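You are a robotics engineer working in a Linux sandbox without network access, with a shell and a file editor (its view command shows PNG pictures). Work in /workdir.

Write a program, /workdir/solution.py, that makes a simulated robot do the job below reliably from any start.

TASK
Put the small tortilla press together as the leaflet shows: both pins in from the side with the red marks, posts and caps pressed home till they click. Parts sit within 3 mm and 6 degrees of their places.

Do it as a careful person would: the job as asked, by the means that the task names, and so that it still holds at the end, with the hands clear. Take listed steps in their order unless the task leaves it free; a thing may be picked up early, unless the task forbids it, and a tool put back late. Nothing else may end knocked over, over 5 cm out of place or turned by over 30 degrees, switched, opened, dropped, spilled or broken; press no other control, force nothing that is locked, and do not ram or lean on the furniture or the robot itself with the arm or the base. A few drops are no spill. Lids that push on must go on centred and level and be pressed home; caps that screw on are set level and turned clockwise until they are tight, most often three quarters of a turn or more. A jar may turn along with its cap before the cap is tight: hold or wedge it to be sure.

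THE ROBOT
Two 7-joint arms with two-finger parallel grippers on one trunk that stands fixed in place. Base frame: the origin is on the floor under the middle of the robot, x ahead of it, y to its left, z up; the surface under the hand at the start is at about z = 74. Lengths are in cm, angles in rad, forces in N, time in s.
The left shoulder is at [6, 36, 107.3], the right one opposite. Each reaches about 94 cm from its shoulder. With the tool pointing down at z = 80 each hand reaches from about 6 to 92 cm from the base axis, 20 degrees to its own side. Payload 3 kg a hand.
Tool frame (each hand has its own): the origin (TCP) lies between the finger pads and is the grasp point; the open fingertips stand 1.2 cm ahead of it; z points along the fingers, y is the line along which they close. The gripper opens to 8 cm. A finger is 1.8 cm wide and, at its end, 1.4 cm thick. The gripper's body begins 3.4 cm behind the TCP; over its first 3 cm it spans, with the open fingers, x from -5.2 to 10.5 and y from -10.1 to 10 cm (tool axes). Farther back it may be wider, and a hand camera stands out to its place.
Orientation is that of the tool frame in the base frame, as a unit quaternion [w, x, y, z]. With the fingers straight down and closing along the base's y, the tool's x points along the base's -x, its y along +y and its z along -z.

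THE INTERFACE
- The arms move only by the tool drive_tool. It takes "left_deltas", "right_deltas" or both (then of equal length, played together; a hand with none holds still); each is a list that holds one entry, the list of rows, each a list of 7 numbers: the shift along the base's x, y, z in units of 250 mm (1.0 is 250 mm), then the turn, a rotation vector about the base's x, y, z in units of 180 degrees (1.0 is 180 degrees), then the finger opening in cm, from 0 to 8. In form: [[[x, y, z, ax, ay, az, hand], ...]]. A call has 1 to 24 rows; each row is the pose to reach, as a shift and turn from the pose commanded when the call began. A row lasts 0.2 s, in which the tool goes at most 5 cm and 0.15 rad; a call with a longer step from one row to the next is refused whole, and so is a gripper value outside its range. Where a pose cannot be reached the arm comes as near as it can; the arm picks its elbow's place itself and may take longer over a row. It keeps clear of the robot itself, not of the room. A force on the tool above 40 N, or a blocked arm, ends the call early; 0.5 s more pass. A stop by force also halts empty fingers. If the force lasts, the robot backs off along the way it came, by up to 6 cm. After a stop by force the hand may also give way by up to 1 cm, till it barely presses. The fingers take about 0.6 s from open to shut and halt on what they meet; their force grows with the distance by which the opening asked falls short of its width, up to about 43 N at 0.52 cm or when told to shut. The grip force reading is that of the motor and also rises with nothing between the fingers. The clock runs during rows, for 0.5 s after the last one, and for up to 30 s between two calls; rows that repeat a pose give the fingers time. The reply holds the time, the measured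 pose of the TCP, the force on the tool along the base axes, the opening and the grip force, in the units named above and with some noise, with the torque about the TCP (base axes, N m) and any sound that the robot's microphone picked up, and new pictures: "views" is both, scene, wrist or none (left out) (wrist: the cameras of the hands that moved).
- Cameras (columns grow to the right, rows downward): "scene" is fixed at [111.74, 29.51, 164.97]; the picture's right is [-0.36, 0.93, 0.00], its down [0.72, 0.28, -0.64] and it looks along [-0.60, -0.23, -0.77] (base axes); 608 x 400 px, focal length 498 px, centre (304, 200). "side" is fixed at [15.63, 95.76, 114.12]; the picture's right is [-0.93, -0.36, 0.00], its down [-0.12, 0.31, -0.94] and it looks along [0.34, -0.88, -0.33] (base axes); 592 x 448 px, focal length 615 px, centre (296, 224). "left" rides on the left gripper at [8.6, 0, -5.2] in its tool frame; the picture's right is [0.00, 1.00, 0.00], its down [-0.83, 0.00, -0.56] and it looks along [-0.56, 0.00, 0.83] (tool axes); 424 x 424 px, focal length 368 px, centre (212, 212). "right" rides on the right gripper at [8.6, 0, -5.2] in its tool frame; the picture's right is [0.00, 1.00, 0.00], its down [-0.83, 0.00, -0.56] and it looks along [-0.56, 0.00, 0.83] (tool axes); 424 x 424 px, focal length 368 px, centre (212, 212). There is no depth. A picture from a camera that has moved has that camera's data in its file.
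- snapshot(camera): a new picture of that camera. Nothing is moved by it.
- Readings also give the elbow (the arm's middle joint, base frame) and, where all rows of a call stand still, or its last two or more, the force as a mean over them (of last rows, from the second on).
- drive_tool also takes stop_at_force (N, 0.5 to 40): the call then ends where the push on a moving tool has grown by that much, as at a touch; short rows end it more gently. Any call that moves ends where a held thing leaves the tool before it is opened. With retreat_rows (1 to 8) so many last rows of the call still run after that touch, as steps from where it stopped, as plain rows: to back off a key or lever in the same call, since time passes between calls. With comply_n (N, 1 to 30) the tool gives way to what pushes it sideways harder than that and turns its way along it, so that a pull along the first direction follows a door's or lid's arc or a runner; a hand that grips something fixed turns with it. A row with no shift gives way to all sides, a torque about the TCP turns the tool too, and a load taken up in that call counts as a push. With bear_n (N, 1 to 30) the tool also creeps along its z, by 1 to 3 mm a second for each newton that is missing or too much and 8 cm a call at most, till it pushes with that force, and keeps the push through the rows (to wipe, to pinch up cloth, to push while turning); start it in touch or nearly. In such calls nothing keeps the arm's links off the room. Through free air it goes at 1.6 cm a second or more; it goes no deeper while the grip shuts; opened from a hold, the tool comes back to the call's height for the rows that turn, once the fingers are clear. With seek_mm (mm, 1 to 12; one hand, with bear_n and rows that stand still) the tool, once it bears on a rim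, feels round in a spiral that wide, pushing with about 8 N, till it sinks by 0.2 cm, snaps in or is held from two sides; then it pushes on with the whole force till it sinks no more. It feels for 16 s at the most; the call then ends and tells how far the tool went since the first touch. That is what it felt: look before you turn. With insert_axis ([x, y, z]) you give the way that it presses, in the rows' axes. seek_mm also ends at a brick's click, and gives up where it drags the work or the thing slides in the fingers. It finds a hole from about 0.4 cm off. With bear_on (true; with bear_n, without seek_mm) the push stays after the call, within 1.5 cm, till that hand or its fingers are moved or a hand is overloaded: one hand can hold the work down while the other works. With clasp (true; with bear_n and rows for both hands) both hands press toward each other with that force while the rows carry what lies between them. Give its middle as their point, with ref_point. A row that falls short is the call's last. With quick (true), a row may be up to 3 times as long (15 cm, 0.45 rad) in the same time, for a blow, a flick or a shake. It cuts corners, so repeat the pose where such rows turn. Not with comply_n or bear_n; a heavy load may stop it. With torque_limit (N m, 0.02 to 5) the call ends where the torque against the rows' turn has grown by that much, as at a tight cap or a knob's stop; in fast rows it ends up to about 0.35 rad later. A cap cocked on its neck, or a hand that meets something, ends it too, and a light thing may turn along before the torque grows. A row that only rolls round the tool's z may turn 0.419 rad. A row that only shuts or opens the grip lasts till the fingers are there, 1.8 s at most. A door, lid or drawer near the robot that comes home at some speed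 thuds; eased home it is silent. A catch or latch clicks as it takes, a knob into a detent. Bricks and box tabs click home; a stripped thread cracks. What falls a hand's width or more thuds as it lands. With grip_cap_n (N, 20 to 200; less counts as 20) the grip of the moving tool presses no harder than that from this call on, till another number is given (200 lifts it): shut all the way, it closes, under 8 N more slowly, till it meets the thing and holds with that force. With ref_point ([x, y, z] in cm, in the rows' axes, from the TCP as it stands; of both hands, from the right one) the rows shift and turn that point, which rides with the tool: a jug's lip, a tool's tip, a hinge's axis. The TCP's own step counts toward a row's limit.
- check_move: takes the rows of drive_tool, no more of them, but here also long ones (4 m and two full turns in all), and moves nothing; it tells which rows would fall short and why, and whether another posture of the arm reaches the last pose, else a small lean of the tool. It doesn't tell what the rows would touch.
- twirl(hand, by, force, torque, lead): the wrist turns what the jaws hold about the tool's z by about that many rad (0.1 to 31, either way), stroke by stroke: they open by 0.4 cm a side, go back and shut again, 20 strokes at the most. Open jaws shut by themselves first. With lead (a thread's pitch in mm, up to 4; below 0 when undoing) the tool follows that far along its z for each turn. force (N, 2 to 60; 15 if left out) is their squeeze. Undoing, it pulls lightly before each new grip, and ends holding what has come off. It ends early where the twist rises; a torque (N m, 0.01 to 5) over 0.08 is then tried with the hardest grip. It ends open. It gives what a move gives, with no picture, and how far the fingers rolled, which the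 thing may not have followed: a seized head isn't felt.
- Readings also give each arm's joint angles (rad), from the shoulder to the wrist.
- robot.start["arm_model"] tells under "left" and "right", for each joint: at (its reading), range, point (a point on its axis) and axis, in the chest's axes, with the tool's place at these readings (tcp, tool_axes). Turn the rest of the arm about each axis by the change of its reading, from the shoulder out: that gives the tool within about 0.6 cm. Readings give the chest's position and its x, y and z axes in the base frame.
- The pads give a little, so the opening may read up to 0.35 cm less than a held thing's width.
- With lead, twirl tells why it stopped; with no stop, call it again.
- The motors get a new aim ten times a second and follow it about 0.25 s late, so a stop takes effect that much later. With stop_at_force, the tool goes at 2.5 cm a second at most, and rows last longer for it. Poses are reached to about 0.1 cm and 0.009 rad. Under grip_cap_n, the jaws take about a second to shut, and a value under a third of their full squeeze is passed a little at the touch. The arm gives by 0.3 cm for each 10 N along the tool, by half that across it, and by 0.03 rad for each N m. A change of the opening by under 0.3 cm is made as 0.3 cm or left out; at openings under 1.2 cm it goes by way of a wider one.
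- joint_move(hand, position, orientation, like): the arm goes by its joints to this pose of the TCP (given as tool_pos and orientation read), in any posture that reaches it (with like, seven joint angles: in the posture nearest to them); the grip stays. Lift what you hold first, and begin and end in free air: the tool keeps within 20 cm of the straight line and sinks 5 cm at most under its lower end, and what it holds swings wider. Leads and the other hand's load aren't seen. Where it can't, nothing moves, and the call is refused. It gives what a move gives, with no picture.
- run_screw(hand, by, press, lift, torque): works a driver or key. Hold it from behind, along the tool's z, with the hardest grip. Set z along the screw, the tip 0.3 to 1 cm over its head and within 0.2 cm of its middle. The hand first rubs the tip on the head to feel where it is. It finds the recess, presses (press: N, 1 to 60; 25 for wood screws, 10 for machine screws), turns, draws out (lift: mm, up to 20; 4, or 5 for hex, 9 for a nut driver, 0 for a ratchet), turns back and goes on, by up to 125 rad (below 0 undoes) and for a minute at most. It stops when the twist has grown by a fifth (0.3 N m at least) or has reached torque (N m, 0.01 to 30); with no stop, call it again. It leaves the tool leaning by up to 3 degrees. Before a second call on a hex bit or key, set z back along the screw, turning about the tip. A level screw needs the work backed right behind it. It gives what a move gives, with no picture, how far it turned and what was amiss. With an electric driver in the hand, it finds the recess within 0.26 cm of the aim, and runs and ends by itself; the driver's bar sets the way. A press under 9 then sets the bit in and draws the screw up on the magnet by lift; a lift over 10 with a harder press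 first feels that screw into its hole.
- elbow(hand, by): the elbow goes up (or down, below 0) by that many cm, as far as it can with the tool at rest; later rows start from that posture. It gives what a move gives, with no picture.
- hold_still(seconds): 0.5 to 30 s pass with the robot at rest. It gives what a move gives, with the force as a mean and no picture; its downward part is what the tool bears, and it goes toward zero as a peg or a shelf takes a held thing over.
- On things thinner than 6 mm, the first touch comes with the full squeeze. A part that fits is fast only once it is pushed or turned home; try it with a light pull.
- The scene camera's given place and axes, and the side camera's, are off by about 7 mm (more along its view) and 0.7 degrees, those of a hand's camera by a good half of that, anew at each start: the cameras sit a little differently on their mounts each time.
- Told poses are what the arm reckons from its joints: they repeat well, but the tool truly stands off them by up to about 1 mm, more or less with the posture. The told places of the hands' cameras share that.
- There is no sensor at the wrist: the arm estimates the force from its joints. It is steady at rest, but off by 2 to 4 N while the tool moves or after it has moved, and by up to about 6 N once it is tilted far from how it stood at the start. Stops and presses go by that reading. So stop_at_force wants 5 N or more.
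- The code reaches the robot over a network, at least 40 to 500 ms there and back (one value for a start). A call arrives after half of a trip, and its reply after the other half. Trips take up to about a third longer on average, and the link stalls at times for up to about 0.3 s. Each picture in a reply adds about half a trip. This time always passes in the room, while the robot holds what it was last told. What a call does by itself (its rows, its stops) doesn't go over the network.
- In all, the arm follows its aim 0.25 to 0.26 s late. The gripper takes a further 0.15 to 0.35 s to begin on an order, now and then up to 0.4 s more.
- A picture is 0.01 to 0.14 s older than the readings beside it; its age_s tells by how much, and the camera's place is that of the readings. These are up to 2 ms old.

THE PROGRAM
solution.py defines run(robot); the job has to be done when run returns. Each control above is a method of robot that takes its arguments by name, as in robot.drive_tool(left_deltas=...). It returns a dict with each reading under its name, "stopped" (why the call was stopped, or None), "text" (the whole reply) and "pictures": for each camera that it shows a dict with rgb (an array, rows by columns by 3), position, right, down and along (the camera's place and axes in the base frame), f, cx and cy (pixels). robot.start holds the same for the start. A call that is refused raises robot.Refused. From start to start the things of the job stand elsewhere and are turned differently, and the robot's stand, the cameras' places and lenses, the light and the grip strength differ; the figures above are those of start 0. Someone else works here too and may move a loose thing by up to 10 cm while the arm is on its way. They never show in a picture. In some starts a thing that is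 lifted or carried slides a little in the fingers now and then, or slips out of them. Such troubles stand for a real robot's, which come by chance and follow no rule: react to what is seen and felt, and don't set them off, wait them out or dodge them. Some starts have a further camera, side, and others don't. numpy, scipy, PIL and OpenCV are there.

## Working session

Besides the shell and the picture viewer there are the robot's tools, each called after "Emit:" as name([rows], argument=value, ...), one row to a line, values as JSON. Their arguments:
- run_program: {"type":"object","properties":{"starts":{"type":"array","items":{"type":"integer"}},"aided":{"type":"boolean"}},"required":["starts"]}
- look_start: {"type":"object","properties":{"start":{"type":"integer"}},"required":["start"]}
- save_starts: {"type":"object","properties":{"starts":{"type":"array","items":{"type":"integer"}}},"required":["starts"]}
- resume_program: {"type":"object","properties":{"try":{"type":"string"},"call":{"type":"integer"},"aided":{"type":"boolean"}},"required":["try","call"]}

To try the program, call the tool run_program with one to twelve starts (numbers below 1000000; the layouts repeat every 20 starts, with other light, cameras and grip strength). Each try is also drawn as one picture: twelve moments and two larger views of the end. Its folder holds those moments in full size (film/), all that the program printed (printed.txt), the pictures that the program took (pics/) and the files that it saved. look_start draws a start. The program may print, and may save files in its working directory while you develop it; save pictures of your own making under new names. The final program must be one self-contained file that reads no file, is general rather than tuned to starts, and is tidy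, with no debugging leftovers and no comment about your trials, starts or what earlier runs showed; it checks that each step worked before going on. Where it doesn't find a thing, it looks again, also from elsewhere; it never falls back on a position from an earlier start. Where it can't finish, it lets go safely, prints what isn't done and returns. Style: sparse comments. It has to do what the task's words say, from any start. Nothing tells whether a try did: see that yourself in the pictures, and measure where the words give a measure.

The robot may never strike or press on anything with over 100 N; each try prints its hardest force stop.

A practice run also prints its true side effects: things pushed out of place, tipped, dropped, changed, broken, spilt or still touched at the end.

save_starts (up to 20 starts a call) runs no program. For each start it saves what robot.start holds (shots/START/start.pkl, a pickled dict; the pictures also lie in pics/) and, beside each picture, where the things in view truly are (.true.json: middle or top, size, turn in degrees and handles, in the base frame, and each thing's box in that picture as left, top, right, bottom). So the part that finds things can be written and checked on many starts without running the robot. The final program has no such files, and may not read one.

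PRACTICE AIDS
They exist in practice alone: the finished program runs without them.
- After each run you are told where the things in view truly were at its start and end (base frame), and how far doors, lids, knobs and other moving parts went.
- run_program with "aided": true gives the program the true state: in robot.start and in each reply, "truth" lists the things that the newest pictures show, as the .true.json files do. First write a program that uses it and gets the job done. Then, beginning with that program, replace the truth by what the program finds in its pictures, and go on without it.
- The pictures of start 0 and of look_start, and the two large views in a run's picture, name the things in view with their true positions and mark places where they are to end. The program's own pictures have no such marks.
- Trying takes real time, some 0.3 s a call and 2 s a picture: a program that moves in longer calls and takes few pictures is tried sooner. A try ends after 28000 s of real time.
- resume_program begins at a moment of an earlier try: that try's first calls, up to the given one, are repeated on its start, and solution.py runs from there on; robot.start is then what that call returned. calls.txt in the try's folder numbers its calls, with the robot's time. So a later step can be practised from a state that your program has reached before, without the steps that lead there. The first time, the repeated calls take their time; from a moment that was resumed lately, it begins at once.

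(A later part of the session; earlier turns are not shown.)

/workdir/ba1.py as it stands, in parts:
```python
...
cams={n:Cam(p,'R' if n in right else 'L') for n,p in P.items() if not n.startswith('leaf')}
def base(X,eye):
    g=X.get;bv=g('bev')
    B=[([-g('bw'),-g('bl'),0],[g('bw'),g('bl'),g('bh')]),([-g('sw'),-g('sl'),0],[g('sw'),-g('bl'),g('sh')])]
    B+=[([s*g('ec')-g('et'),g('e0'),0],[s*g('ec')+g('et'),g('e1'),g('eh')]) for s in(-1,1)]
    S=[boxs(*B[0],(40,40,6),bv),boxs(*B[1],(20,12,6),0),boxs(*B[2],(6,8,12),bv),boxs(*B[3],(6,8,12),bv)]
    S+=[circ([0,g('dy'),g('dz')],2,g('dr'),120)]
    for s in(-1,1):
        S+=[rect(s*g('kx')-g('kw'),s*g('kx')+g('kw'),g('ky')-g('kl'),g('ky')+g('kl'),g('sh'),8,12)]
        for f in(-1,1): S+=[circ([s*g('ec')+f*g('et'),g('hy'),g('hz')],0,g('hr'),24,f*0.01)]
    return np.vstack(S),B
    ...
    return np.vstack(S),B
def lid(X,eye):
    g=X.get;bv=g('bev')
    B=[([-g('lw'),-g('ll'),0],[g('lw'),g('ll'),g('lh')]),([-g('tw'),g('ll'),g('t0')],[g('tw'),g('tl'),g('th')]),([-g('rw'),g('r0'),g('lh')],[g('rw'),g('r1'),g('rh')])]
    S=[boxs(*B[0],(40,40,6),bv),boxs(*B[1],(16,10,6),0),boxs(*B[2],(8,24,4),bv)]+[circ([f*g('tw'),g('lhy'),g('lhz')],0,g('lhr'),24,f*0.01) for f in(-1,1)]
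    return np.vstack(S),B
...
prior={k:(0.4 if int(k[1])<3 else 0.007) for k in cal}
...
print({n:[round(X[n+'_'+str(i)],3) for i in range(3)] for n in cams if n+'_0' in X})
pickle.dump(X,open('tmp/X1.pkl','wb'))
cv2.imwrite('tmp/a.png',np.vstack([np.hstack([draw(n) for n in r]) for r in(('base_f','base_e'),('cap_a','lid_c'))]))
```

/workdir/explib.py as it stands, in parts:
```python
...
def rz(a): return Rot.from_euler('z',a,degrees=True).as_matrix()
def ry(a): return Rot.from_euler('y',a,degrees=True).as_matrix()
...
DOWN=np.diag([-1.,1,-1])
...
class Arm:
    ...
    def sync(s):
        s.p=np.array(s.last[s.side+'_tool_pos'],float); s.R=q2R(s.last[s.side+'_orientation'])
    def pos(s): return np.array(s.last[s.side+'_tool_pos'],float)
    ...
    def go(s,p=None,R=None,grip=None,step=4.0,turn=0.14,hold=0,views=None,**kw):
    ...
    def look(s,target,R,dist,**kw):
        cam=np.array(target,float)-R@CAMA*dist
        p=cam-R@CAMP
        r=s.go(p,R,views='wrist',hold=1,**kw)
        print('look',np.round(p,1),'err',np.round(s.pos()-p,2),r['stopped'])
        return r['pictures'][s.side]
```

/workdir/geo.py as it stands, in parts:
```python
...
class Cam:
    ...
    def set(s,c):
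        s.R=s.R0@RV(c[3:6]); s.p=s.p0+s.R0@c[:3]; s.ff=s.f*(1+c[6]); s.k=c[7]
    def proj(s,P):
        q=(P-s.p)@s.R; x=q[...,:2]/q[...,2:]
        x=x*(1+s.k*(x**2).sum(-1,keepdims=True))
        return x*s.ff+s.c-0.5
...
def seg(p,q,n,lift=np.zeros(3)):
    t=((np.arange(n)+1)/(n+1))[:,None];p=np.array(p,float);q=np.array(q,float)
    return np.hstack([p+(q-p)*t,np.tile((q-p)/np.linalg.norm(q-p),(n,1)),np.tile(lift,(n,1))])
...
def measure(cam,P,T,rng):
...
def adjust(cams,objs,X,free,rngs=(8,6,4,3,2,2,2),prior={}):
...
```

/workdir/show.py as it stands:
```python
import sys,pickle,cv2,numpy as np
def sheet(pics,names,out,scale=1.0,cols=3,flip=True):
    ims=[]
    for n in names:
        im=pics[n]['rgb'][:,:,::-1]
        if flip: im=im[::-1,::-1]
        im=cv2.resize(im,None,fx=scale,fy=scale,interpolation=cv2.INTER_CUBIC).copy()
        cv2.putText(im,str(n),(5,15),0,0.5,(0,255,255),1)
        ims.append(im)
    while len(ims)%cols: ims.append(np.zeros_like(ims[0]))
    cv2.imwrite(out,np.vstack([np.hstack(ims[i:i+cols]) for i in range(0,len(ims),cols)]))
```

```bash
cd /workdir; head -4 runs/003_start0/printed.txt | cut -c1-200; python3 -c "
from show import *
p=pickle.load(open('runs/003_start0/exp2.pkl','rb'))
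sheet(p,['h0','h1','h2','h3','h4','h5','f8','f5','f3.5','f1.8','f0','f6.5'],'tmp/a.png',1.0,4)
"
```

```text
start cam in tool [ 8.62  0.01 -5.1 ] [-5.610e-01 -6.000e-04  8.277e-01] [-4.e-04  1.e+00  4.e-04] 8.0
startL cam in tool [ 8.51  0.14 -5.08] [-5.629e-01 -5.000e-04  8.266e-01] [-9.e-04  1.e+00  1.e-04] 8.0
f8 cam in tool [ 8.63  0.01 -5.11] [-5.604e-01 -5.000e-04  8.281e-01] [-2.e-04  1.e+00  4.e-04] 8.0
f6.5 cam in tool [ 8.66  0.04 -5.1 ] [-5.625e-01 -4.000e-04  8.268e-01] [-4.e-04  1.e+00  2.e-04] 6.5
```

View /workdir/tmp/a.png

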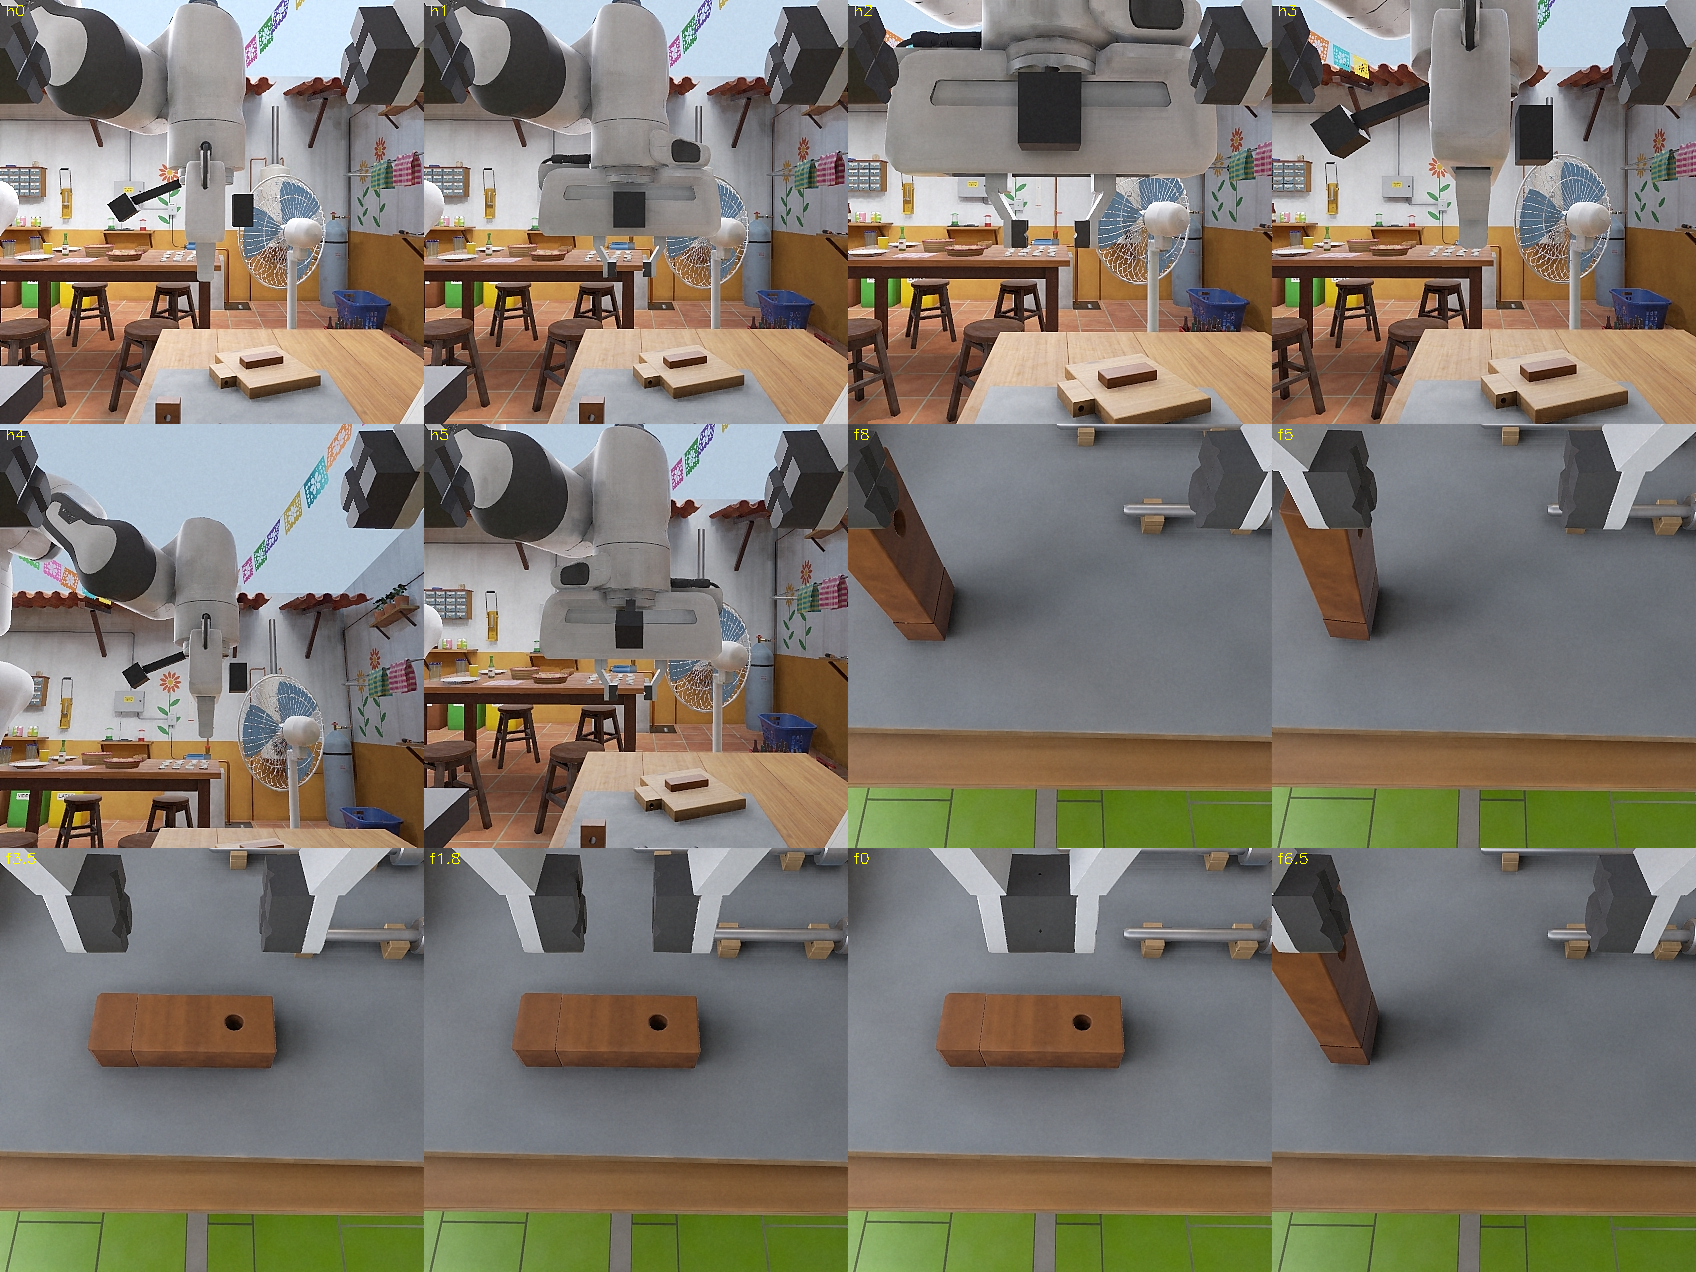

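```bash
cd /workdir; cat > exp3.py <<'E'
def run(robot):
    L=Arm(robot,'left'); Rr=Arm(robot,'right')
    pics={}; truth={}
    def note(r):
        for t in r.get('truth') or []: truth[(t['name'],tuple(t['centre']))]=t
    note(robot.start)
    def keep(n,a):
        r=a.last; p=dict(r['pictures'][a.side]); p['read']={k:v for k,v in r.items() if k not in('pictures','text','truth')}; p['side']=a.side; p['cmd']=(a.p.copy(),a.R.copy()); pics[n]=p; note(r)
        if np.linalg.norm(a.pos()-a.p)>0.3: print(n,'short',a.pos()-a.p); a.sync()
    R=ry(20)@DOWN
    Rr.go([45,-28,115],R); L.go([45,46,115],R)
    for n,a,y,g in(('o0',Rr,-28,8),('o1',Rr,-3,8),('o3',L,46,8),('o2',L,21,8)):
        a.go([45,y,118],R,grip=g,views='wrist',hold=1); keep(n,a)
        if n=='o1': a.go([45,-28,115])
    b=np.array([t['centre'] for t in truth.values() if t['name']=='press base'][0])
    L.go([40,48,108],DOWN)
    for a,s in((Rr,1),(L,-1)):
        a.go([b[0],b[1]-12*s,105],DOWN)
        for i,(yaw,tilt,d,g) in enumerate([(0,0,30,0),(0,25,28,4),(45,5,27,2),(90,0,27,6),(135,-10,28,4),(90,-25,27,0),(-45,5,30,4)]):
            a.grip=g; a.look(b,rz(yaw*s)@ry(tilt)@DOWN,d); keep(f'{a.side}{i}',a)
        a.go([40,-48*s,108],DOWN)
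    pickle.dump(dict(pics=pics,truth=list(truth.values())),open('exp3.pkl','wb'))
E
sed -i "s/^        print('look'.*$//" explib.py; cat explib.py exp3.py > solution.py
```

```text
(no output)
```

Emit:
run_program(starts=[0,1,2,3,5,7,10,13], aided=true)

```text
start 0: the program ran to its end; ended at 60 s after 26 calls; force stops 0; side effects: none; picture: runs/004_start0/film.png
truly, at the start (base frame, cm): press base middle [56.8, 6.2, 77.7], turned -88.0 degrees; press lid middle [59.5, 43.2, 76.9], turned 111.0 degrees; press lever middle [64.7, -28.3, 76.8], turned 171.0 degrees; long hinge pin middle [57.9, -22.3, 76.2], turned 179.0 degrees; short lever pin middle [50.9, -23.9, 76.2], turned 179.0 degrees; press post middle [45.5, 18.1, 79.2], turned -91.0 degrees; press post middle [45.1, -9.9, 79.2], turned -91.0 degrees; pin cap middle [58.7, 22.9, 76.4], turned -1.0 degrees; pin cap middle [51.7, 23.0, 76.4], turned -1.0 degrees; grey work board middle [56.3, 3.9, 75.1], turned -91.0 degrees; tortilla press leaflet middle [87.0, 6.0, 87.3], turned -92.0 degrees
truly, at the end (base frame, cm): press base middle [56.8, 6.2, 77.7], turned -88.0 degrees; press lid middle [59.5, 43.2, 76.9], turned 111.0 degrees; press lever middle [64.7, -28.3, 76.8], turned 171.0 degrees; long hinge pin middle [57.9, -22.3, 76.2], turned 179.0 degrees; short lever pin middle [50.9, -23.9, 76.2], turned 179.0 degrees; press post middle [45.5, 18.1, 79.2], turned -91.0 degrees; press post middle [45.1, -9.9, 79.2], turned -91.0 degrees; pin cap middle [58.7, 22.9, 76.4], turned -1.0 degrees; pin cap middle [51.7, 23.0, 76.4], turned -1.0 degrees

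start 1: the program ran to its end; ended at 62 s after 26 calls; force stops 0; side effects: none; picture: runs/004_start1/film.png
truly, at the start (base frame, cm): press base middle [47.0, 14.7, 77.7], turned -89.0 degrees; press lid middle [51.1, 51.8, 76.9], turned -3.0 degrees; press lever middle [59.6, -18.3, 76.7], turned -163.0 degrees; long hinge pin middle [50.4, -11.4, 76.2], turned -179.0 degrees; short lever pin middle [43.5, -13.3, 76.2], turned -179.0 degrees; press post middle [36.4, 28.4, 79.2], turned -89.0 degrees; press post middle [37.2, 0.4, 79.2], turned -89.0 degrees; pin cap middle [49.4, 33.7, 76.4], turned 1.0 degrees; pin cap middle [42.4, 33.6, 76.4], turned 1.0 degrees; grey work board middle [47.8, 14.7, 75.1], turned -89.0 degrees; tortilla press leaflet middle [77.3, 16.5, 87.3], turned -89.0 degrees
truly, at the end (base frame, cm): press base middle [47.0, 14.7, 77.7], turned -89.0 degrees; press lid middle [51.1, 51.8, 76.9], turned -3.0 degrees; press lever middle [59.6, -18.3, 76.7], turned -163.0 degrees; long hinge pin middle [50.4, -11.4, 76.2], turned -179.0 degrees; short lever pin middle [43.5, -13.3, 76.2], turned -179.0 degrees; press post middle [36.4, 28.4, 79.2], turned -89.0 degrees; press post middle [37.2, 0.4, 79.2], turned -89.0 degrees; pin cap middle [49.4, 33.7, 76.4], turned 1.0 degrees; pin cap middle [42.4, 33.6, 76.4], turned 1.0 degrees

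start 2: the program ran to its end; ended at 64 s after 26 calls; force stops 0; side effects: none; picture: runs/004_start2/film.png
truly, at the start (base frame, cm): press base middle [59.0, 6.3, 77.7], turned 99.0 degrees; press lid middle [61.0, 45.0, 76.9], turned -138.0 degrees; press lever middle [67.0, -20.2, 76.9], turned 180.0 degrees; long hinge pin middle [58.0, -19.8, 76.2], turned -180.0 degrees; short lever pin middle [51.0, -21.5, 76.2], turned -180.0 degrees; press post middle [45.0, 20.3, 79.2], turned -90.0 degrees; press post middle [45.0, -7.7, 79.2], turned -90.0 degrees; pin cap middle [58.1, 25.3, 76.4], turned 0.0 degrees; pin cap middle [51.1, 25.3, 76.4], turned 0.0 degrees; tortilla press leaflet middle [86.6, 19.2, 87.3], turned -90.0 degrees; grey work board middle [56.0, 6.3, 75.1], turned -90.0 degrees
truly, at the end (base frame, cm): press base middle [59.0, 6.3, 77.7], turned 99.0 degrees; press lid middle [61.0, 45.0, 76.9], turned -138.0 degrees; press lever middle [67.0, -20.2, 76.9], turned 180.0 degrees; long hinge pin middle [58.0, -19.8, 76.2], turned -180.0 degrees; short lever pin middle [51.0, -21.5, 76.2], turned -180.0 degrees; press post middle [45.0, 20.3, 79.2], turned -90.0 degrees; press post middle [45.0, -7.7, 79.2], turned -90.0 degrees; pin cap middle [58.1, 25.3, 76.4], turned 0.0 degrees; pin cap middle [51.1, 25.3, 76.4], turned 0.0 degrees

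start 3: the program ran to its end; ended at 61 s after 26 calls; force stops 0; side effects: none; picture: runs/004_start3/film.png
truly, at the start (base frame, cm): press base middle [49.0, 8.9, 77.7], turned 92.0 degrees; press lid middle [45.1, 42.3, 76.9], turned -77.0 degrees; press lever middle [63.6, -15.9, 76.9], turned -14.0 degrees; long hinge pin middle [54.6, -15.9, 76.2], turned -179.0 degrees; short lever pin middle [47.7, -17.7, 76.2], turned -179.0 degrees; press post middle [40.8, 24.0, 79.2], turned -89.0 degrees; press post middle [41.4, -4.0, 79.2], turned -89.0 degrees; pin cap middle [53.7, 29.3, 76.4], turned 1.0 degrees; pin cap middle [46.8, 29.1, 76.4], turned 1.0 degrees; tortilla press leaflet middle [81.6, 15.5, 87.3], turned -92.0 degrees; grey work board middle [52.1, 10.2, 75.1], turned -89.0 degrees
truly, at the end (base frame, cm): press base middle [49.0, 8.9, 77.7], turned 92.0 degrees; press lid middle [45.1, 42.3, 76.9], turned -77.0 degrees; press lever middle [63.6, -15.9, 76.9], turned -14.0 degrees; long hinge pin middle [54.6, -15.9, 76.2], turned -179.0 degrees; short lever pin middle [47.7, -17.7, 76.2], turned -179.0 degrees; press post middle [40.8, 24.0, 79.2], turned -89.0 degrees; press post middle [41.4, -4.0, 79.2], turned -89.0 degrees; pin cap middle [53.7, 29.3, 76.4], turned 1.0 degrees; pin cap middle [46.8, 29.1, 76.4], turned 1.0 degrees

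start 5: the program ran to its end; ended at 60 s after 26 calls; force stops 0; side effects: none; picture: runs/004_start5/film.png
truly, at the start (base frame, cm): press base middle [46.8, 2.6, 77.7], turned -89.0 degrees; press lid middle [52.5, 36.8, 76.9], turned 135.0 degrees; press lever middle [35.7, -28.3, 76.3], turned 177.0 degrees; long hinge pin middle [49.9, -23.5, 76.2], turned -179.0 degrees; short lever pin middle [42.9, -25.3, 76.2], turned -179.0 degrees; press post middle [36.5, 16.5, 79.2], turned -89.0 degrees; press post middle [36.8, -11.5, 79.2], turned -89.0 degrees; pin cap middle [49.5, 21.7, 76.4], turned 1.0 degrees; pin cap middle [42.5, 21.6, 76.4], turned 1.0 degrees; grey work board middle [47.6, 2.6, 75.1], turned -89.0 degrees; tortilla press leaflet middle [77.0, -0.6, 87.3], turned -88.0 degrees
truly, at the end (base frame, cm): press base middle [46.8, 2.6, 77.7], turned -89.0 degrees; press lid middle [52.5, 36.8, 76.9], turned 135.0 degrees; press lever middle [35.7, -28.3, 76.3], turned 177.0 degrees; long hinge pin middle [49.9, -23.5, 76.2], turned -179.0 degrees; short lever pin middle [42.9, -25.3, 76.2], turned -179.0 degrees; press post middle [36.5, 16.5, 79.2], turned -89.0 degrees; press post middle [36.8, -11.5, 79.2], turned -89.0 degrees; pin cap middle [49.5, 21.7, 76.4], turned 1.0 degrees; pin cap middle [42.5, 21.6, 76.4], turned 1.0 degrees

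start 7: the program ran to its end; ended at 57 s after 26 calls; force stops 0; side effects: none; picture: runs/004_start7/film.png
truly, at the start (base frame, cm): press base middle [42.6, 17.1, 77.7], turned 94.0 degrees; press lid middle [52.4, 55.2, 76.9], turned 124.0 degrees; press lever middle [37.6, -19.1, 76.3], turned 100.0 degrees; long hinge pin middle [45.4, -5.7, 76.2], turned -179.0 degrees; short lever pin middle [38.5, -7.6, 76.2], turned -179.0 degrees; press post middle [31.6, 34.1, 79.2], turned -89.0 degrees; press post middle [32.2, 6.1, 79.2], turned -89.0 degrees; pin cap middle [44.6, 39.4, 76.4], turned 1.0 degrees; pin cap middle [37.6, 39.2, 76.4], turned 1.0 degrees; grey work board middle [42.9, 20.4, 75.1], turned -89.0 degrees; tortilla press leaflet middle [72.9, 15.9, 87.3], turned -90.0 degrees
truly, at the end (base frame, cm): press base middle [42.6, 17.1, 77.7], turned 94.0 degrees; press lid middle [52.4, 55.2, 76.9], turned 124.0 degrees; press lever middle [37.6, -19.1, 76.3], turned 100.0 degrees; long hinge pin middle [45.4, -5.7, 76.2], turned -179.0 degrees; short lever pin middle [38.5, -7.6, 76.2], turned -179.0 degrees; press post middle [31.6, 34.1, 79.2], turned -89.0 degrees; press post middle [32.2, 6.1, 79.2], turned -89.0 degrees; pin cap middle [44.6, 39.4, 76.4], turned 1.0 degrees; pin cap middle [37.6, 39.2, 76.4], turned 1.0 degrees; grey work board middle [42.9, 20.4, 75.1], turned -89.0 degrees

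start 10: the program ran to its end; ended at 61 s after 26 calls; force stops 0; side effects: none; picture: runs/004_start10/film.png
truly, at the start (base frame, cm): press base middle [48.4, 16.0, 77.7], turned -101.0 degrees; press lid middle [63.9, 51.9, 76.9], turned 158.0 degrees; press lever middle [67.8, 0.8, 76.7], turned -19.0 degrees; long hinge pin middle [57.8, -11.6, 76.2], turned 180.0 degrees; short lever pin middle [50.8, -13.3, 76.2], turned 180.0 degrees; press post middle [44.9, 28.6, 79.2], turned -90.0 degrees; press post middle [44.8, 0.6, 79.2], turned -90.0 degrees; pin cap middle [58.0, 33.6, 76.4], turned 0.0 degrees; pin cap middle [51.0, 33.6, 76.4], turned 0.0 degrees; grey work board middle [55.9, 14.6, 75.1], turned -90.0 degrees
truly, at the end (base frame, cm): press base middle [48.4, 16.0, 77.7], turned -101.0 degrees; press lid middle [63.9, 51.9, 76.9], turned 158.0 degrees; press lever middle [67.8, 0.8, 76.7], turned -19.0 degrees; long hinge pin middle [57.8, -11.6, 76.2], turned 180.0 degrees; short lever pin middle [50.8, -13.3, 76.2], turned 180.0 degrees; press post middle [44.9, 28.6, 79.2], turned -90.0 degrees; press post middle [44.8, 0.6, 79.2], turned -90.0 degrees; pin cap middle [58.0, 33.6, 76.4], turned 0.0 degrees; pin cap middle [51.0, 33.6, 76.4], turned 0.0 degrees

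start 13: the program ran to its end; ended at 59 s after 26 calls; force stops 0; side effects: none; picture: runs/004_start13/film.png
truly, at the start (base frame, cm): press base middle [41.7, 1.1, 77.7], turned -89.0 degrees; press lid middle [39.4, 37.6, 76.9], turned 178.0 degrees; press lever middle [53.9, -25.2, 76.9], turned -179.0 degrees; long hinge pin middle [44.8, -25.0, 76.2], turned -179.0 degrees; short lever pin middle [37.9, -26.8, 76.2], turned -179.0 degrees; press post middle [31.3, 15.0, 79.2], turned -89.0 degrees; press post middle [31.7, -13.0, 79.2], turned -89.0 degrees; pin cap middle [44.3, 20.2, 76.4], turned 1.0 degrees; pin cap middle [37.3, 20.1, 76.4], turned 1.0 degrees; tortilla press leaflet middle [72.6, -1.3, 87.3], turned -89.0 degrees; grey work board middle [42.5, 1.2, 75.1], turned -89.0 degrees
truly, at the end (base frame, cm): press base middle [41.7, 1.1, 77.7], turned -89.0 degrees; press lid middle [39.4, 37.6, 76.9], turned 178.0 degrees; press lever middle [53.9, -25.2, 76.9], turned -179.0 degrees; long hinge pin middle [44.8, -25.0, 76.2], turned -179.0 degrees; short lever pin middle [37.9, -26.8, 76.2], turned -179.0 degrees; press post middle [31.3, 15.0, 79.2], turned -89.0 degrees; press post middle [31.7, -13.0, 79.2], turned -89.0 degrees; pin cap middle [44.3, 20.2, 76.4], turned 1.0 degrees; pin cap middle [37.3, 20.1, 76.4], turned 1.0 degrees
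```

```bash
cd /workdir; cat runs/004_start*/printed.txt; python3 -c "
from show import *
pics={}
for s in (2,7,10,13):
    p=pickle.load(open(f'runs/004_start{s}/exp3.pkl','rb'))['pics']
    for n in ('o3','o2','o1','o0'): pics[f'{s}{n}']=p[n]
sheet(pics,list(pics),'tmp/a.png',0.75,4)
p=pickle.load(open('runs/003_start0/exp2.pkl','rb'))
cv2.imwrite('tmp/b.png',np.vstack([cv2.resize(p[n]['rgb'][304:,40:400,::-1],None,fx=3,fy=3,interpolation=cv2.INTER_CUBIC) for n in ('f0','f3.5')]))
"
```

```text
(no output)
```

View /workdir/tmp/a.png

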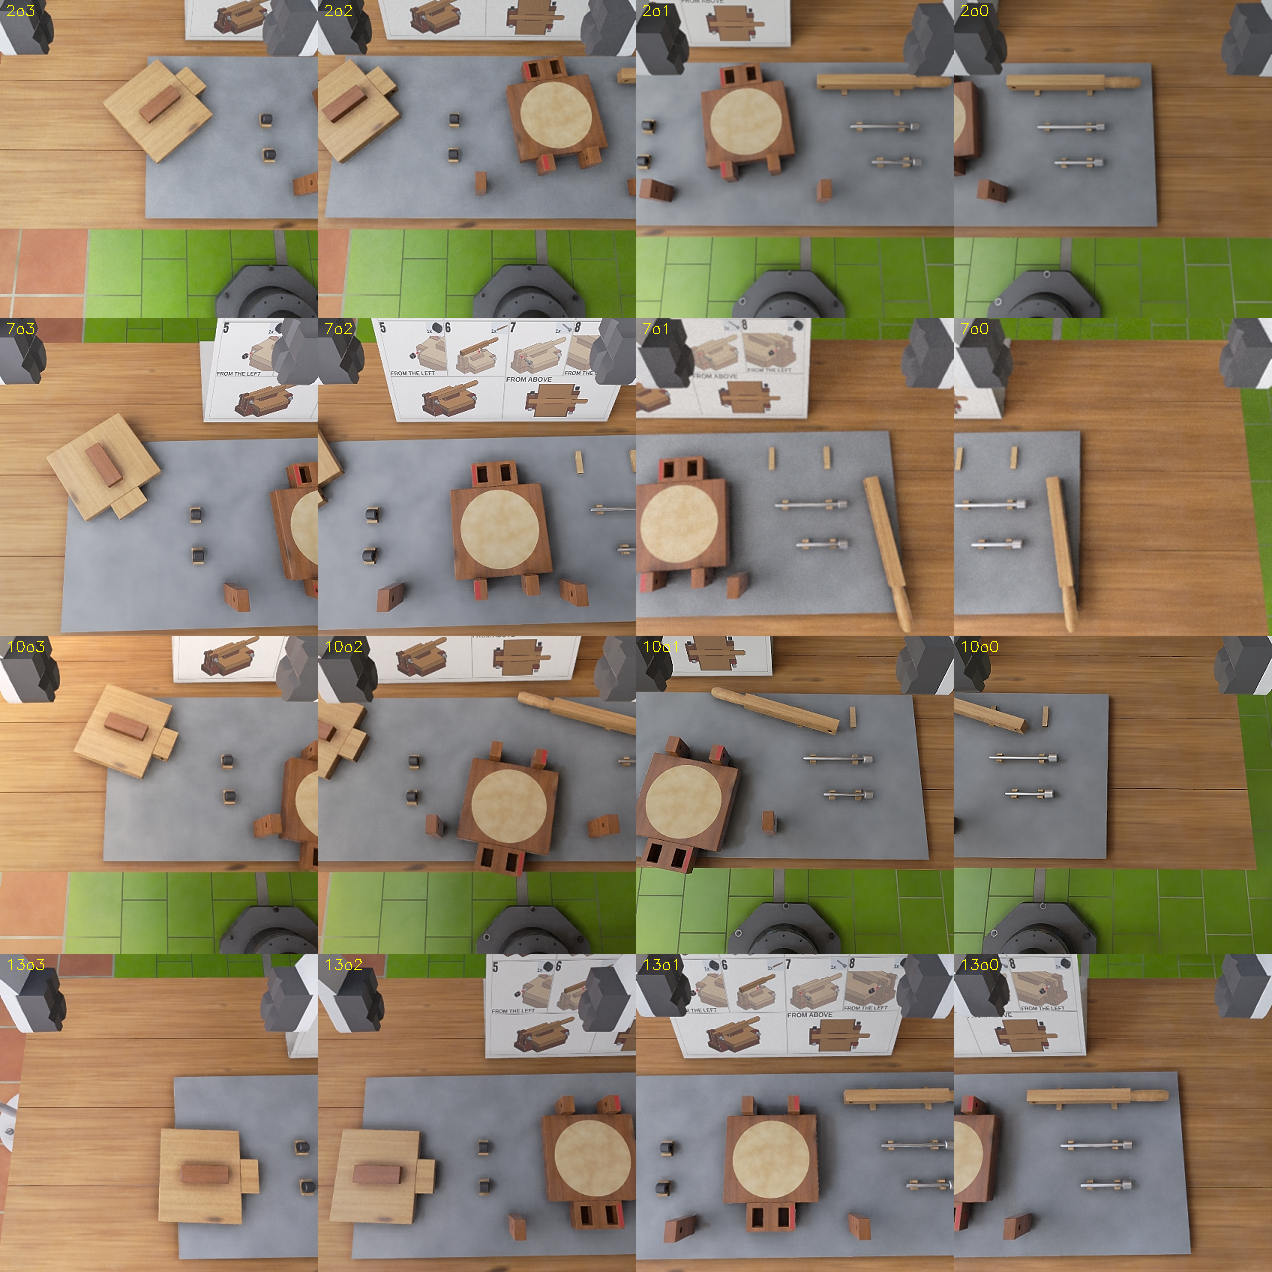

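View /workdir/tmp/b.png

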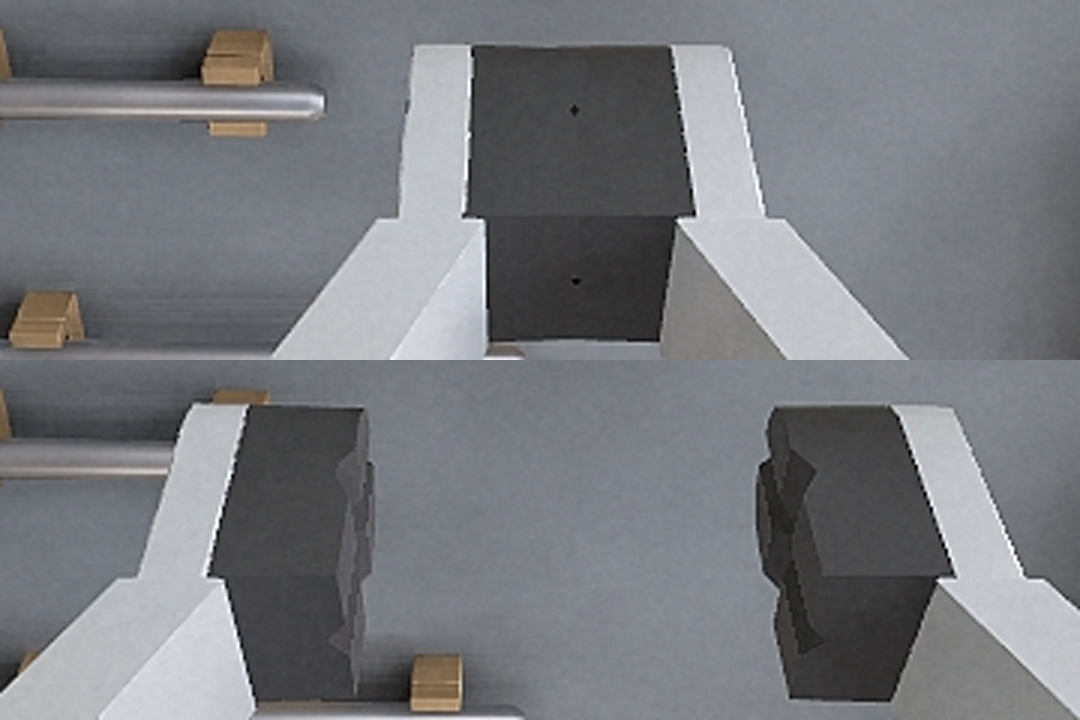

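```bash
cd /workdir; cat > ba3.py <<'E'
from geo import *
import io,contextlib,sys
from explib import q2R
src=open('ba1.py').read(); exec(src[src.index('def base('):src.index('def lid(')])
X1=pickle.load(open('tmp/X1.pkl','rb'))
DIM=dict(bw=8,bl=7.5,bh=2.7,sw=4.0,sl=12.0,sh=2.7,ec=4,et=1,e0=7.45,e1=10.4,eh=5,dy=-.2,dz=2.78,dr=6.6,kx=2.12,kw=.9,ky=-9.8,kl=1.5,hy=9,hz=3.8,hr=.39,bev=0.04)
out={}
for s in (0,1,2,3,5,7,10,13):
    D=pickle.load(open(f'runs/004_start{s}/exp3.pkl','rb'))
    t=[t for t in D['truth'] if t['name']=='press base'][0];a=np.radians(t['yaw'])
    o=np.array(t['centre'][:2])+0.8*np.array([-np.sin(a),np.cos(a)])
    for side in('right','left'):
      for mode in('cam','tool'):
        cams={}
        for n,p in D['pics'].items():
            if n.startswith(side):
                c=Cam(p,'R');cams[n]=c
                if mode=='tool':
                    al=np.arctan2(.5625,.8268);M=np.array([[0,1,0],[-np.cos(al),0,-np.sin(al)],[-np.sin(al),0,np.cos(al)]]).T
                    c.p0=np.array(p['read'][side+'_tool_pos'])+c.R0@M.T@[8.65,0,-5.09]
        X=dict(DIM,Bx=o[0],By=o[1],Bz=75.2,Ba=t['yaw'])
        cal=['R'+str(i) for i in range(6)];prior={k:(0.4 if int(k[1])<3 else 0.007) for k in cal}
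        per=[n+'_'+str(i) for n in cams for i in range(3)];prior.update({k:0.1 for k in per})
        with contextlib.redirect_stdout(io.StringIO()):
            adjust(cams,[(base,'B',list(cams))],X,cal+['Bx','By','Ba'],(14,10,7,4),prior)
            adjust(cams,[(base,'B',list(cams))],X,cal+['Bx','By','Ba','Bz']+per,(3,2,2),prior)
        print(s,side[0],mode[0],'cal',np.round([X[k] for k in cal[:3]],2),np.round([X[k]*1000 for k in cal[3:]],1),'err',np.round([X['Bx']-o[0],X['By']-o[1],X['Bz']-75.2],2),'rms %.3f'%np.std([X[k] for k in per]))
        out[s,side,mode]=X
pickle.dump(out,open('tmp/X3.pkl','wb'))
E
time python3 ba3.py
```

```text
0 r c cal [-0.52  0.25  0.28] [-1.3  3.6 -4.1] err [ 0.07 -0.    0.01] rms 0.019
0 r t cal [-0.5   0.32  0.21] [-1.4  3.6 -4.1] err [ 0.07 -0.04  0.09] rms 0.016
0 l c cal [0.06 0.3  0.5 ] [ 3.3  0.9 -1.1] err [0.16 0.07 0.04] rms 0.019
0 l t cal [0.06 0.34 0.46] [ 3.2  0.9 -1. ] err [ 0.03 -0.05  0.12] rms 0.021
1 r c cal [-0.23 -0.3  -1.2 ] [ 3.3  4.2 -4.9] err [-0.02 -0.05 -0.2 ] rms 0.028
1 r t cal [-0.24 -0.22 -0.97] [ 3.2  4.2 -4.9] err [ 0.02 -0.05 -0.05] rms 0.025
1 l c cal [-0.18 -0.23 -0.21] [0.1 1.6 4.1] err [-0.09  0.06 -0.08] rms 0.013
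1 l t cal [-0.2  -0.15 -0.3 ] [0.1 1.5 4.1] err [ 0.04 -0.04  0.04] rms 0.010
2 r c cal [0.05 0.06 0.09] [-2.1  1.6 -0.1] err [-0.06  0.   -0.05] rms 0.025
2 r t cal [0.05 0.13 0.01] [-2.1  1.6 -0.2] err [-0.03  0.02  0.01] rms 0.019
2 l c cal [-0.06 -0.57 -0.22] [ 8.5  0.5 -3.3] err [-0.07  0.09 -0.01] rms 0.015
2 l t cal [-0.07 -0.54 -0.26] [ 8.5  0.5 -3.3] err [-0.01  0.02  0.02] rms 0.015
3 r c cal [-0.1   0.28  0.59] [ 3.  -1.6  6.1] err [ 0.07 -0.07 -0.03] rms 0.021
3 r t cal [-0.09  0.33  0.53] [ 3.  -1.5  6. ] err [ 0.08 -0.03  0.03] rms 0.015
3 l c cal [ 0.05 -0.11  0.35] [-2.8  1.8 -0.3] err [-0.1  -0.07 -0.01] rms 0.019
3 l t cal [ 0.06 -0.05  0.27] [-2.8  1.9 -0.4] err [0.03 0.01 0.11] rms 0.019
5 r c cal [ 0.24 -0.18 -0.61] [-4.1 -3.  -7.2] err [ 0.04 -0.02 -0.07] rms 0.018
5 r t cal [ 0.26 -0.12 -0.67] [-4.1 -3.  -7.2] err [ 0.04  0.02 -0.02] rms 0.018
5 l c cal [-0.34 -0.02  0.09] [ 0.4  1.2 -4.7] err [-0.04  0.02  0.04] rms 0.021
5 l t cal [-0.34  0.02  0.02] [ 0.4  1.1 -4.6] err [0.05 0.08 0.09] rms 0.023
7 r c cal [ 0.09 -0.17 -0.23] [4.8 2.6 2.5] err [ 0.   -0.02 -0.04] rms 0.019
7 r t cal [ 0.09 -0.1  -0.31] [4.6 2.7 2.3] err [ 0.04 -0.03  0.05] rms 0.016
7 l c cal [0.01 0.03 0.53] [-6.1 -2.4 -1.6] err [-0.08  0.15  0.08] rms 0.019
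7 l t cal [-0.    0.08  0.46] [-6.1 -2.4 -1.5] err [-0.02  0.    0.16] rms 0.018
10 r c cal [-0.43 -0.24  0.42] [ 5.5 -1.6 -7.4] err [0.07 0.06 0.09] rms 0.021
10 r t cal [-0.42 -0.18  0.34] [ 5.4 -1.5 -7.5] err [0.   0.06 0.17] rms 0.014
10 l c cal [ 0.24 -0.16  0.17] [-2.5  8.3  3.4] err [ 0.09 -0.08 -0.01] rms 0.012
10 l t cal [ 0.25 -0.1   0.1 ] [-2.5  8.4  3.4] err [-0.03  0.02  0.08] rms 0.014
13 r c cal [-0.11 -0.43 -0.36] [-1.7  2.2 -8.4] err [0.04 0.06 0.04] rms 0.013
13 r t cal [-0.12 -0.39 -0.42] [-1.7  2.2 -8.4] err [0.06 0.06 0.09] rms 0.013
13 l c cal [ 0.12 -0.17 -1.  ] [3.7 4.9 1.9] err [-0.15  0.11 -0.23] rms 0.023
13 l t cal [ 0.12 -0.08 -0.95] [3.7 5.  2. ] err [-0.03  0.02 -0.09] rms 0.022
real	0m38.368s
user	0m48.670s
sys	0m0.104s
```

```bash
cd /workdir; cat > ba4.py <<'E'
from geo import *
import io,contextlib
al=np.arctan2(.5625,.8268);M=np.array([[0,1,0],[-np.cos(al),0,-np.sin(al)],[-np.sin(al),0,np.cos(al)]]).T
X3=pickle.load(open('tmp/X3.pkl','rb'))
def toolcam(p,side,X):
    c=Cam(p,'R');c.R0=M;c.p0=np.array([8.65,0,-5.09]);c.set(np.array([X['R'+str(i)] for i in range(6)]+[0,0]));return c
P=pickle.load(open('runs/003_start0/exp2.pkl','rb'))
c=toolcam(P['f0'],'right',X3[0,'right','tool'])
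def ray(u,v): return c.ray([(u+.5)/3-.5+40,(v+.5)/3-.5+304])
# stereo between the two openings: (f0 pixel, f3.5 pixel, sign)
for nm,a,b,s in[('tip/boundary',(471,44),(248,405-360),-1),('top/boundary',(466,216),(210,576-360),-1),('tip/boundary',(673,45),(893,406-360),1),('top/boundary',(694,215),(953,576-360),1),('pad back',(487,340),(257,699-360),-1),('pad back',(660,339),(893,699-360),1),('outer top',(399,218),(138,577-360),-1),('outer top',(765,218),(1024,577-360),1),('shoulder',(377,219),(118,578-360),-1),('shoulder',(784,219),(1044,578-360),1),('inner',(484,219),(222,578-360),-1),('inner',(679,219),(938,578-360),1),('outer tip',(413,45),(190,405-360),-1),('outer tip',(730,46),(952,407-360),1)]:
    r0,r1=ray(*a),ray(*b);d=s*1.755/(r1[1]-r0[1]);print(nm,(c.p+r0*d).round(2))
E
python3 ba4.py
```

```text
tip/boundary [ 1.28 -0.81  0.66]
top/boundary [ 1.21 -0.8  -0.74]
tip/boundary [1.19 0.79 0.74]
top/boundary [ 1.3   0.75 -0.79]
pad back [-0.37 -0.67 -0.79]
pad back [-0.25  0.63 -0.84]
outer top [ 1.33 -1.25 -0.83]
outer top [ 1.29  1.23 -0.8 ]
shoulder [ 1.27 -1.4  -0.81]
shoulder [ 1.31  1.35 -0.82]
inner [ 1.35 -0.68 -0.86]
inner [ 1.28  0.64 -0.81]
outer tip [ 1.27 -1.27  0.66]
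outer tip [1.25 1.23 0.68]
```

```bash
cd /workdir; cat >> ba4.py <<'E'
print('---')
from scipy.optimize import least_squares
def segs(F,g):
    fx,yb0,yb1,z0,z1,yo0,yo1,yk,xb=F;o=[]
    for s in(-1,1):
        y=lambda v:s*(g/2+v)
        o+=[seg([fx,y(yb0),z0],[fx,y(yb1),z1],12),seg([fx,y(.2),z1],[fx,y(yo1),z1],8),seg([fx-.2,y(yk),z0],[xb,y(yk),z0],8),seg([xb,y(.3),z0],[xb,y(yk),z0],4)]
    return np.vstack(o)
F=np.array([.88,.92,.95,-.6,.98,1.4,1.4,.8,-.8]);items=[];C={}
for s in (0,1,2,3,5,7,10,13):
    D=pickle.load(open(f'runs/004_start{s}/exp3.pkl','rb'))
    for side in('right','left'):
        X=X3[s,side,'tool'];C[s,side]=np.array([X['R'+str(i)] for i in range(6)]+[0,0])
        for n,p in D['pics'].items():
            g=p['read'][side+'_grip_width']
            if n.startswith(side) and 1<g<7: items.append((toolcam(p,side,X),(s,side),g))
import geo
keys=list(C);D=np.zeros((len(keys),3))
def meas(cam,S,rng):
    uv=cam.proj(S[:,:3]);old=cam.proj
    m,n,w=measure(cam,S[:,:3],S[:,3:6],rng)
    return m,n,((uv>3).all(1)&(uv<420).all(1)).astype(float)
for rng in(10,8,6,4,3,2,2):
    def setc(D):
        for c,k,g in items: v=C[k].copy();v[:3]+=D[keys.index(k)];c.set(v)
    setc(D);Ms=[meas(c,segs(F,g),rng) for c,k,g in items]
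    def res(x):
        f=np.r_[x[:5],F[5:7],x[5:7]];d=x[7:].reshape(-1,3);setc(d)
        return np.concatenate([((c.proj(segs(f,g)[:,:3])-m)*n).sum(1)*w for (c,k,g),(m,n,w) in zip(items,Ms)]+[d.ravel()*2])
    r=least_squares(res,np.r_[F[:5],F[7:],D.ravel()],loss='cauchy',f_scale=rng*0.2,max_nfev=6);F=np.r_[r.x[:5],F[5:7],r.x[5:7]];D=r.x[7:].reshape(-1,3)
    print(rng,np.median(np.abs(r.fun)).round(3),F.round(3))
print(D.round(2).T,D.mean(0),D.std(0))
setc(D);ims=[]
for c,k,g in items[::11]:
    im=cv2.resize(c.rgb[:,:,::-1],None,fx=2,fy=2,interpolation=cv2.INTER_CUBIC)
    for u in c.proj(segs(F,g)[:,:3]): cv2.circle(im,tuple(np.round(((u+0.5)*2-0.5)*8).astype(int).tolist()),6,(0,255,0),-1,cv2.LINE_AA,3)
    ims.append(im[560:])
cv2.imwrite('tmp/a.png',np.vstack([np.hstack(ims[i:i+2]) for i in(0,2,4)]))
E
time python3 ba4.py | sed -n '/---/,$p'
```

```text
---
10 0.183 [ 0.889  0.941  0.937 -0.599  0.974  1.4    1.4    0.796 -0.785]
8 0.136 [ 0.88   0.945  0.941 -0.589  0.981  1.4    1.4    0.801 -0.795]
6 0.131 [ 0.879  0.945  0.942 -0.589  0.981  1.4    1.4    0.8   -0.792]
4 0.13 [ 0.879  0.945  0.942 -0.589  0.981  1.4    1.4    0.8   -0.79 ]
3 0.13 [ 0.879  0.945  0.942 -0.59   0.98   1.4    1.4    0.8   -0.79 ]
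2 0.127 [ 0.879  0.945  0.942 -0.59   0.98   1.4    1.4    0.801 -0.79 ]
2 0.125 [ 0.879  0.945  0.942 -0.59   0.98   1.4    1.4    0.8   -0.789]
[[-0.01 -0.01 -0.02  0.03 -0.03  0.02 -0.03 -0.01  0.05 -0.05 -0.    0.03
   0.01  0.01  0.01  0.01]
 [ 0.01 -0.04  0.04 -0.    0.03  0.01 -0.01 -0.02  0.03  0.01  0.02 -0.08
  -0.04 -0.02 -0.01  0.08]
 [-0.    0.05 -0.11 -0.03  0.02 -0.03 -0.01  0.04 -0.06  0.05 -0.08  0.11
   0.09  0.03  0.01 -0.11]] [ 1.09364352e-04 -5.21702039e-05 -9.53713378e-04] [0.02541847 0.03576201 0.06301704]
real	0m24.130s
user	0m26.695s
sys	0m0.209s
```

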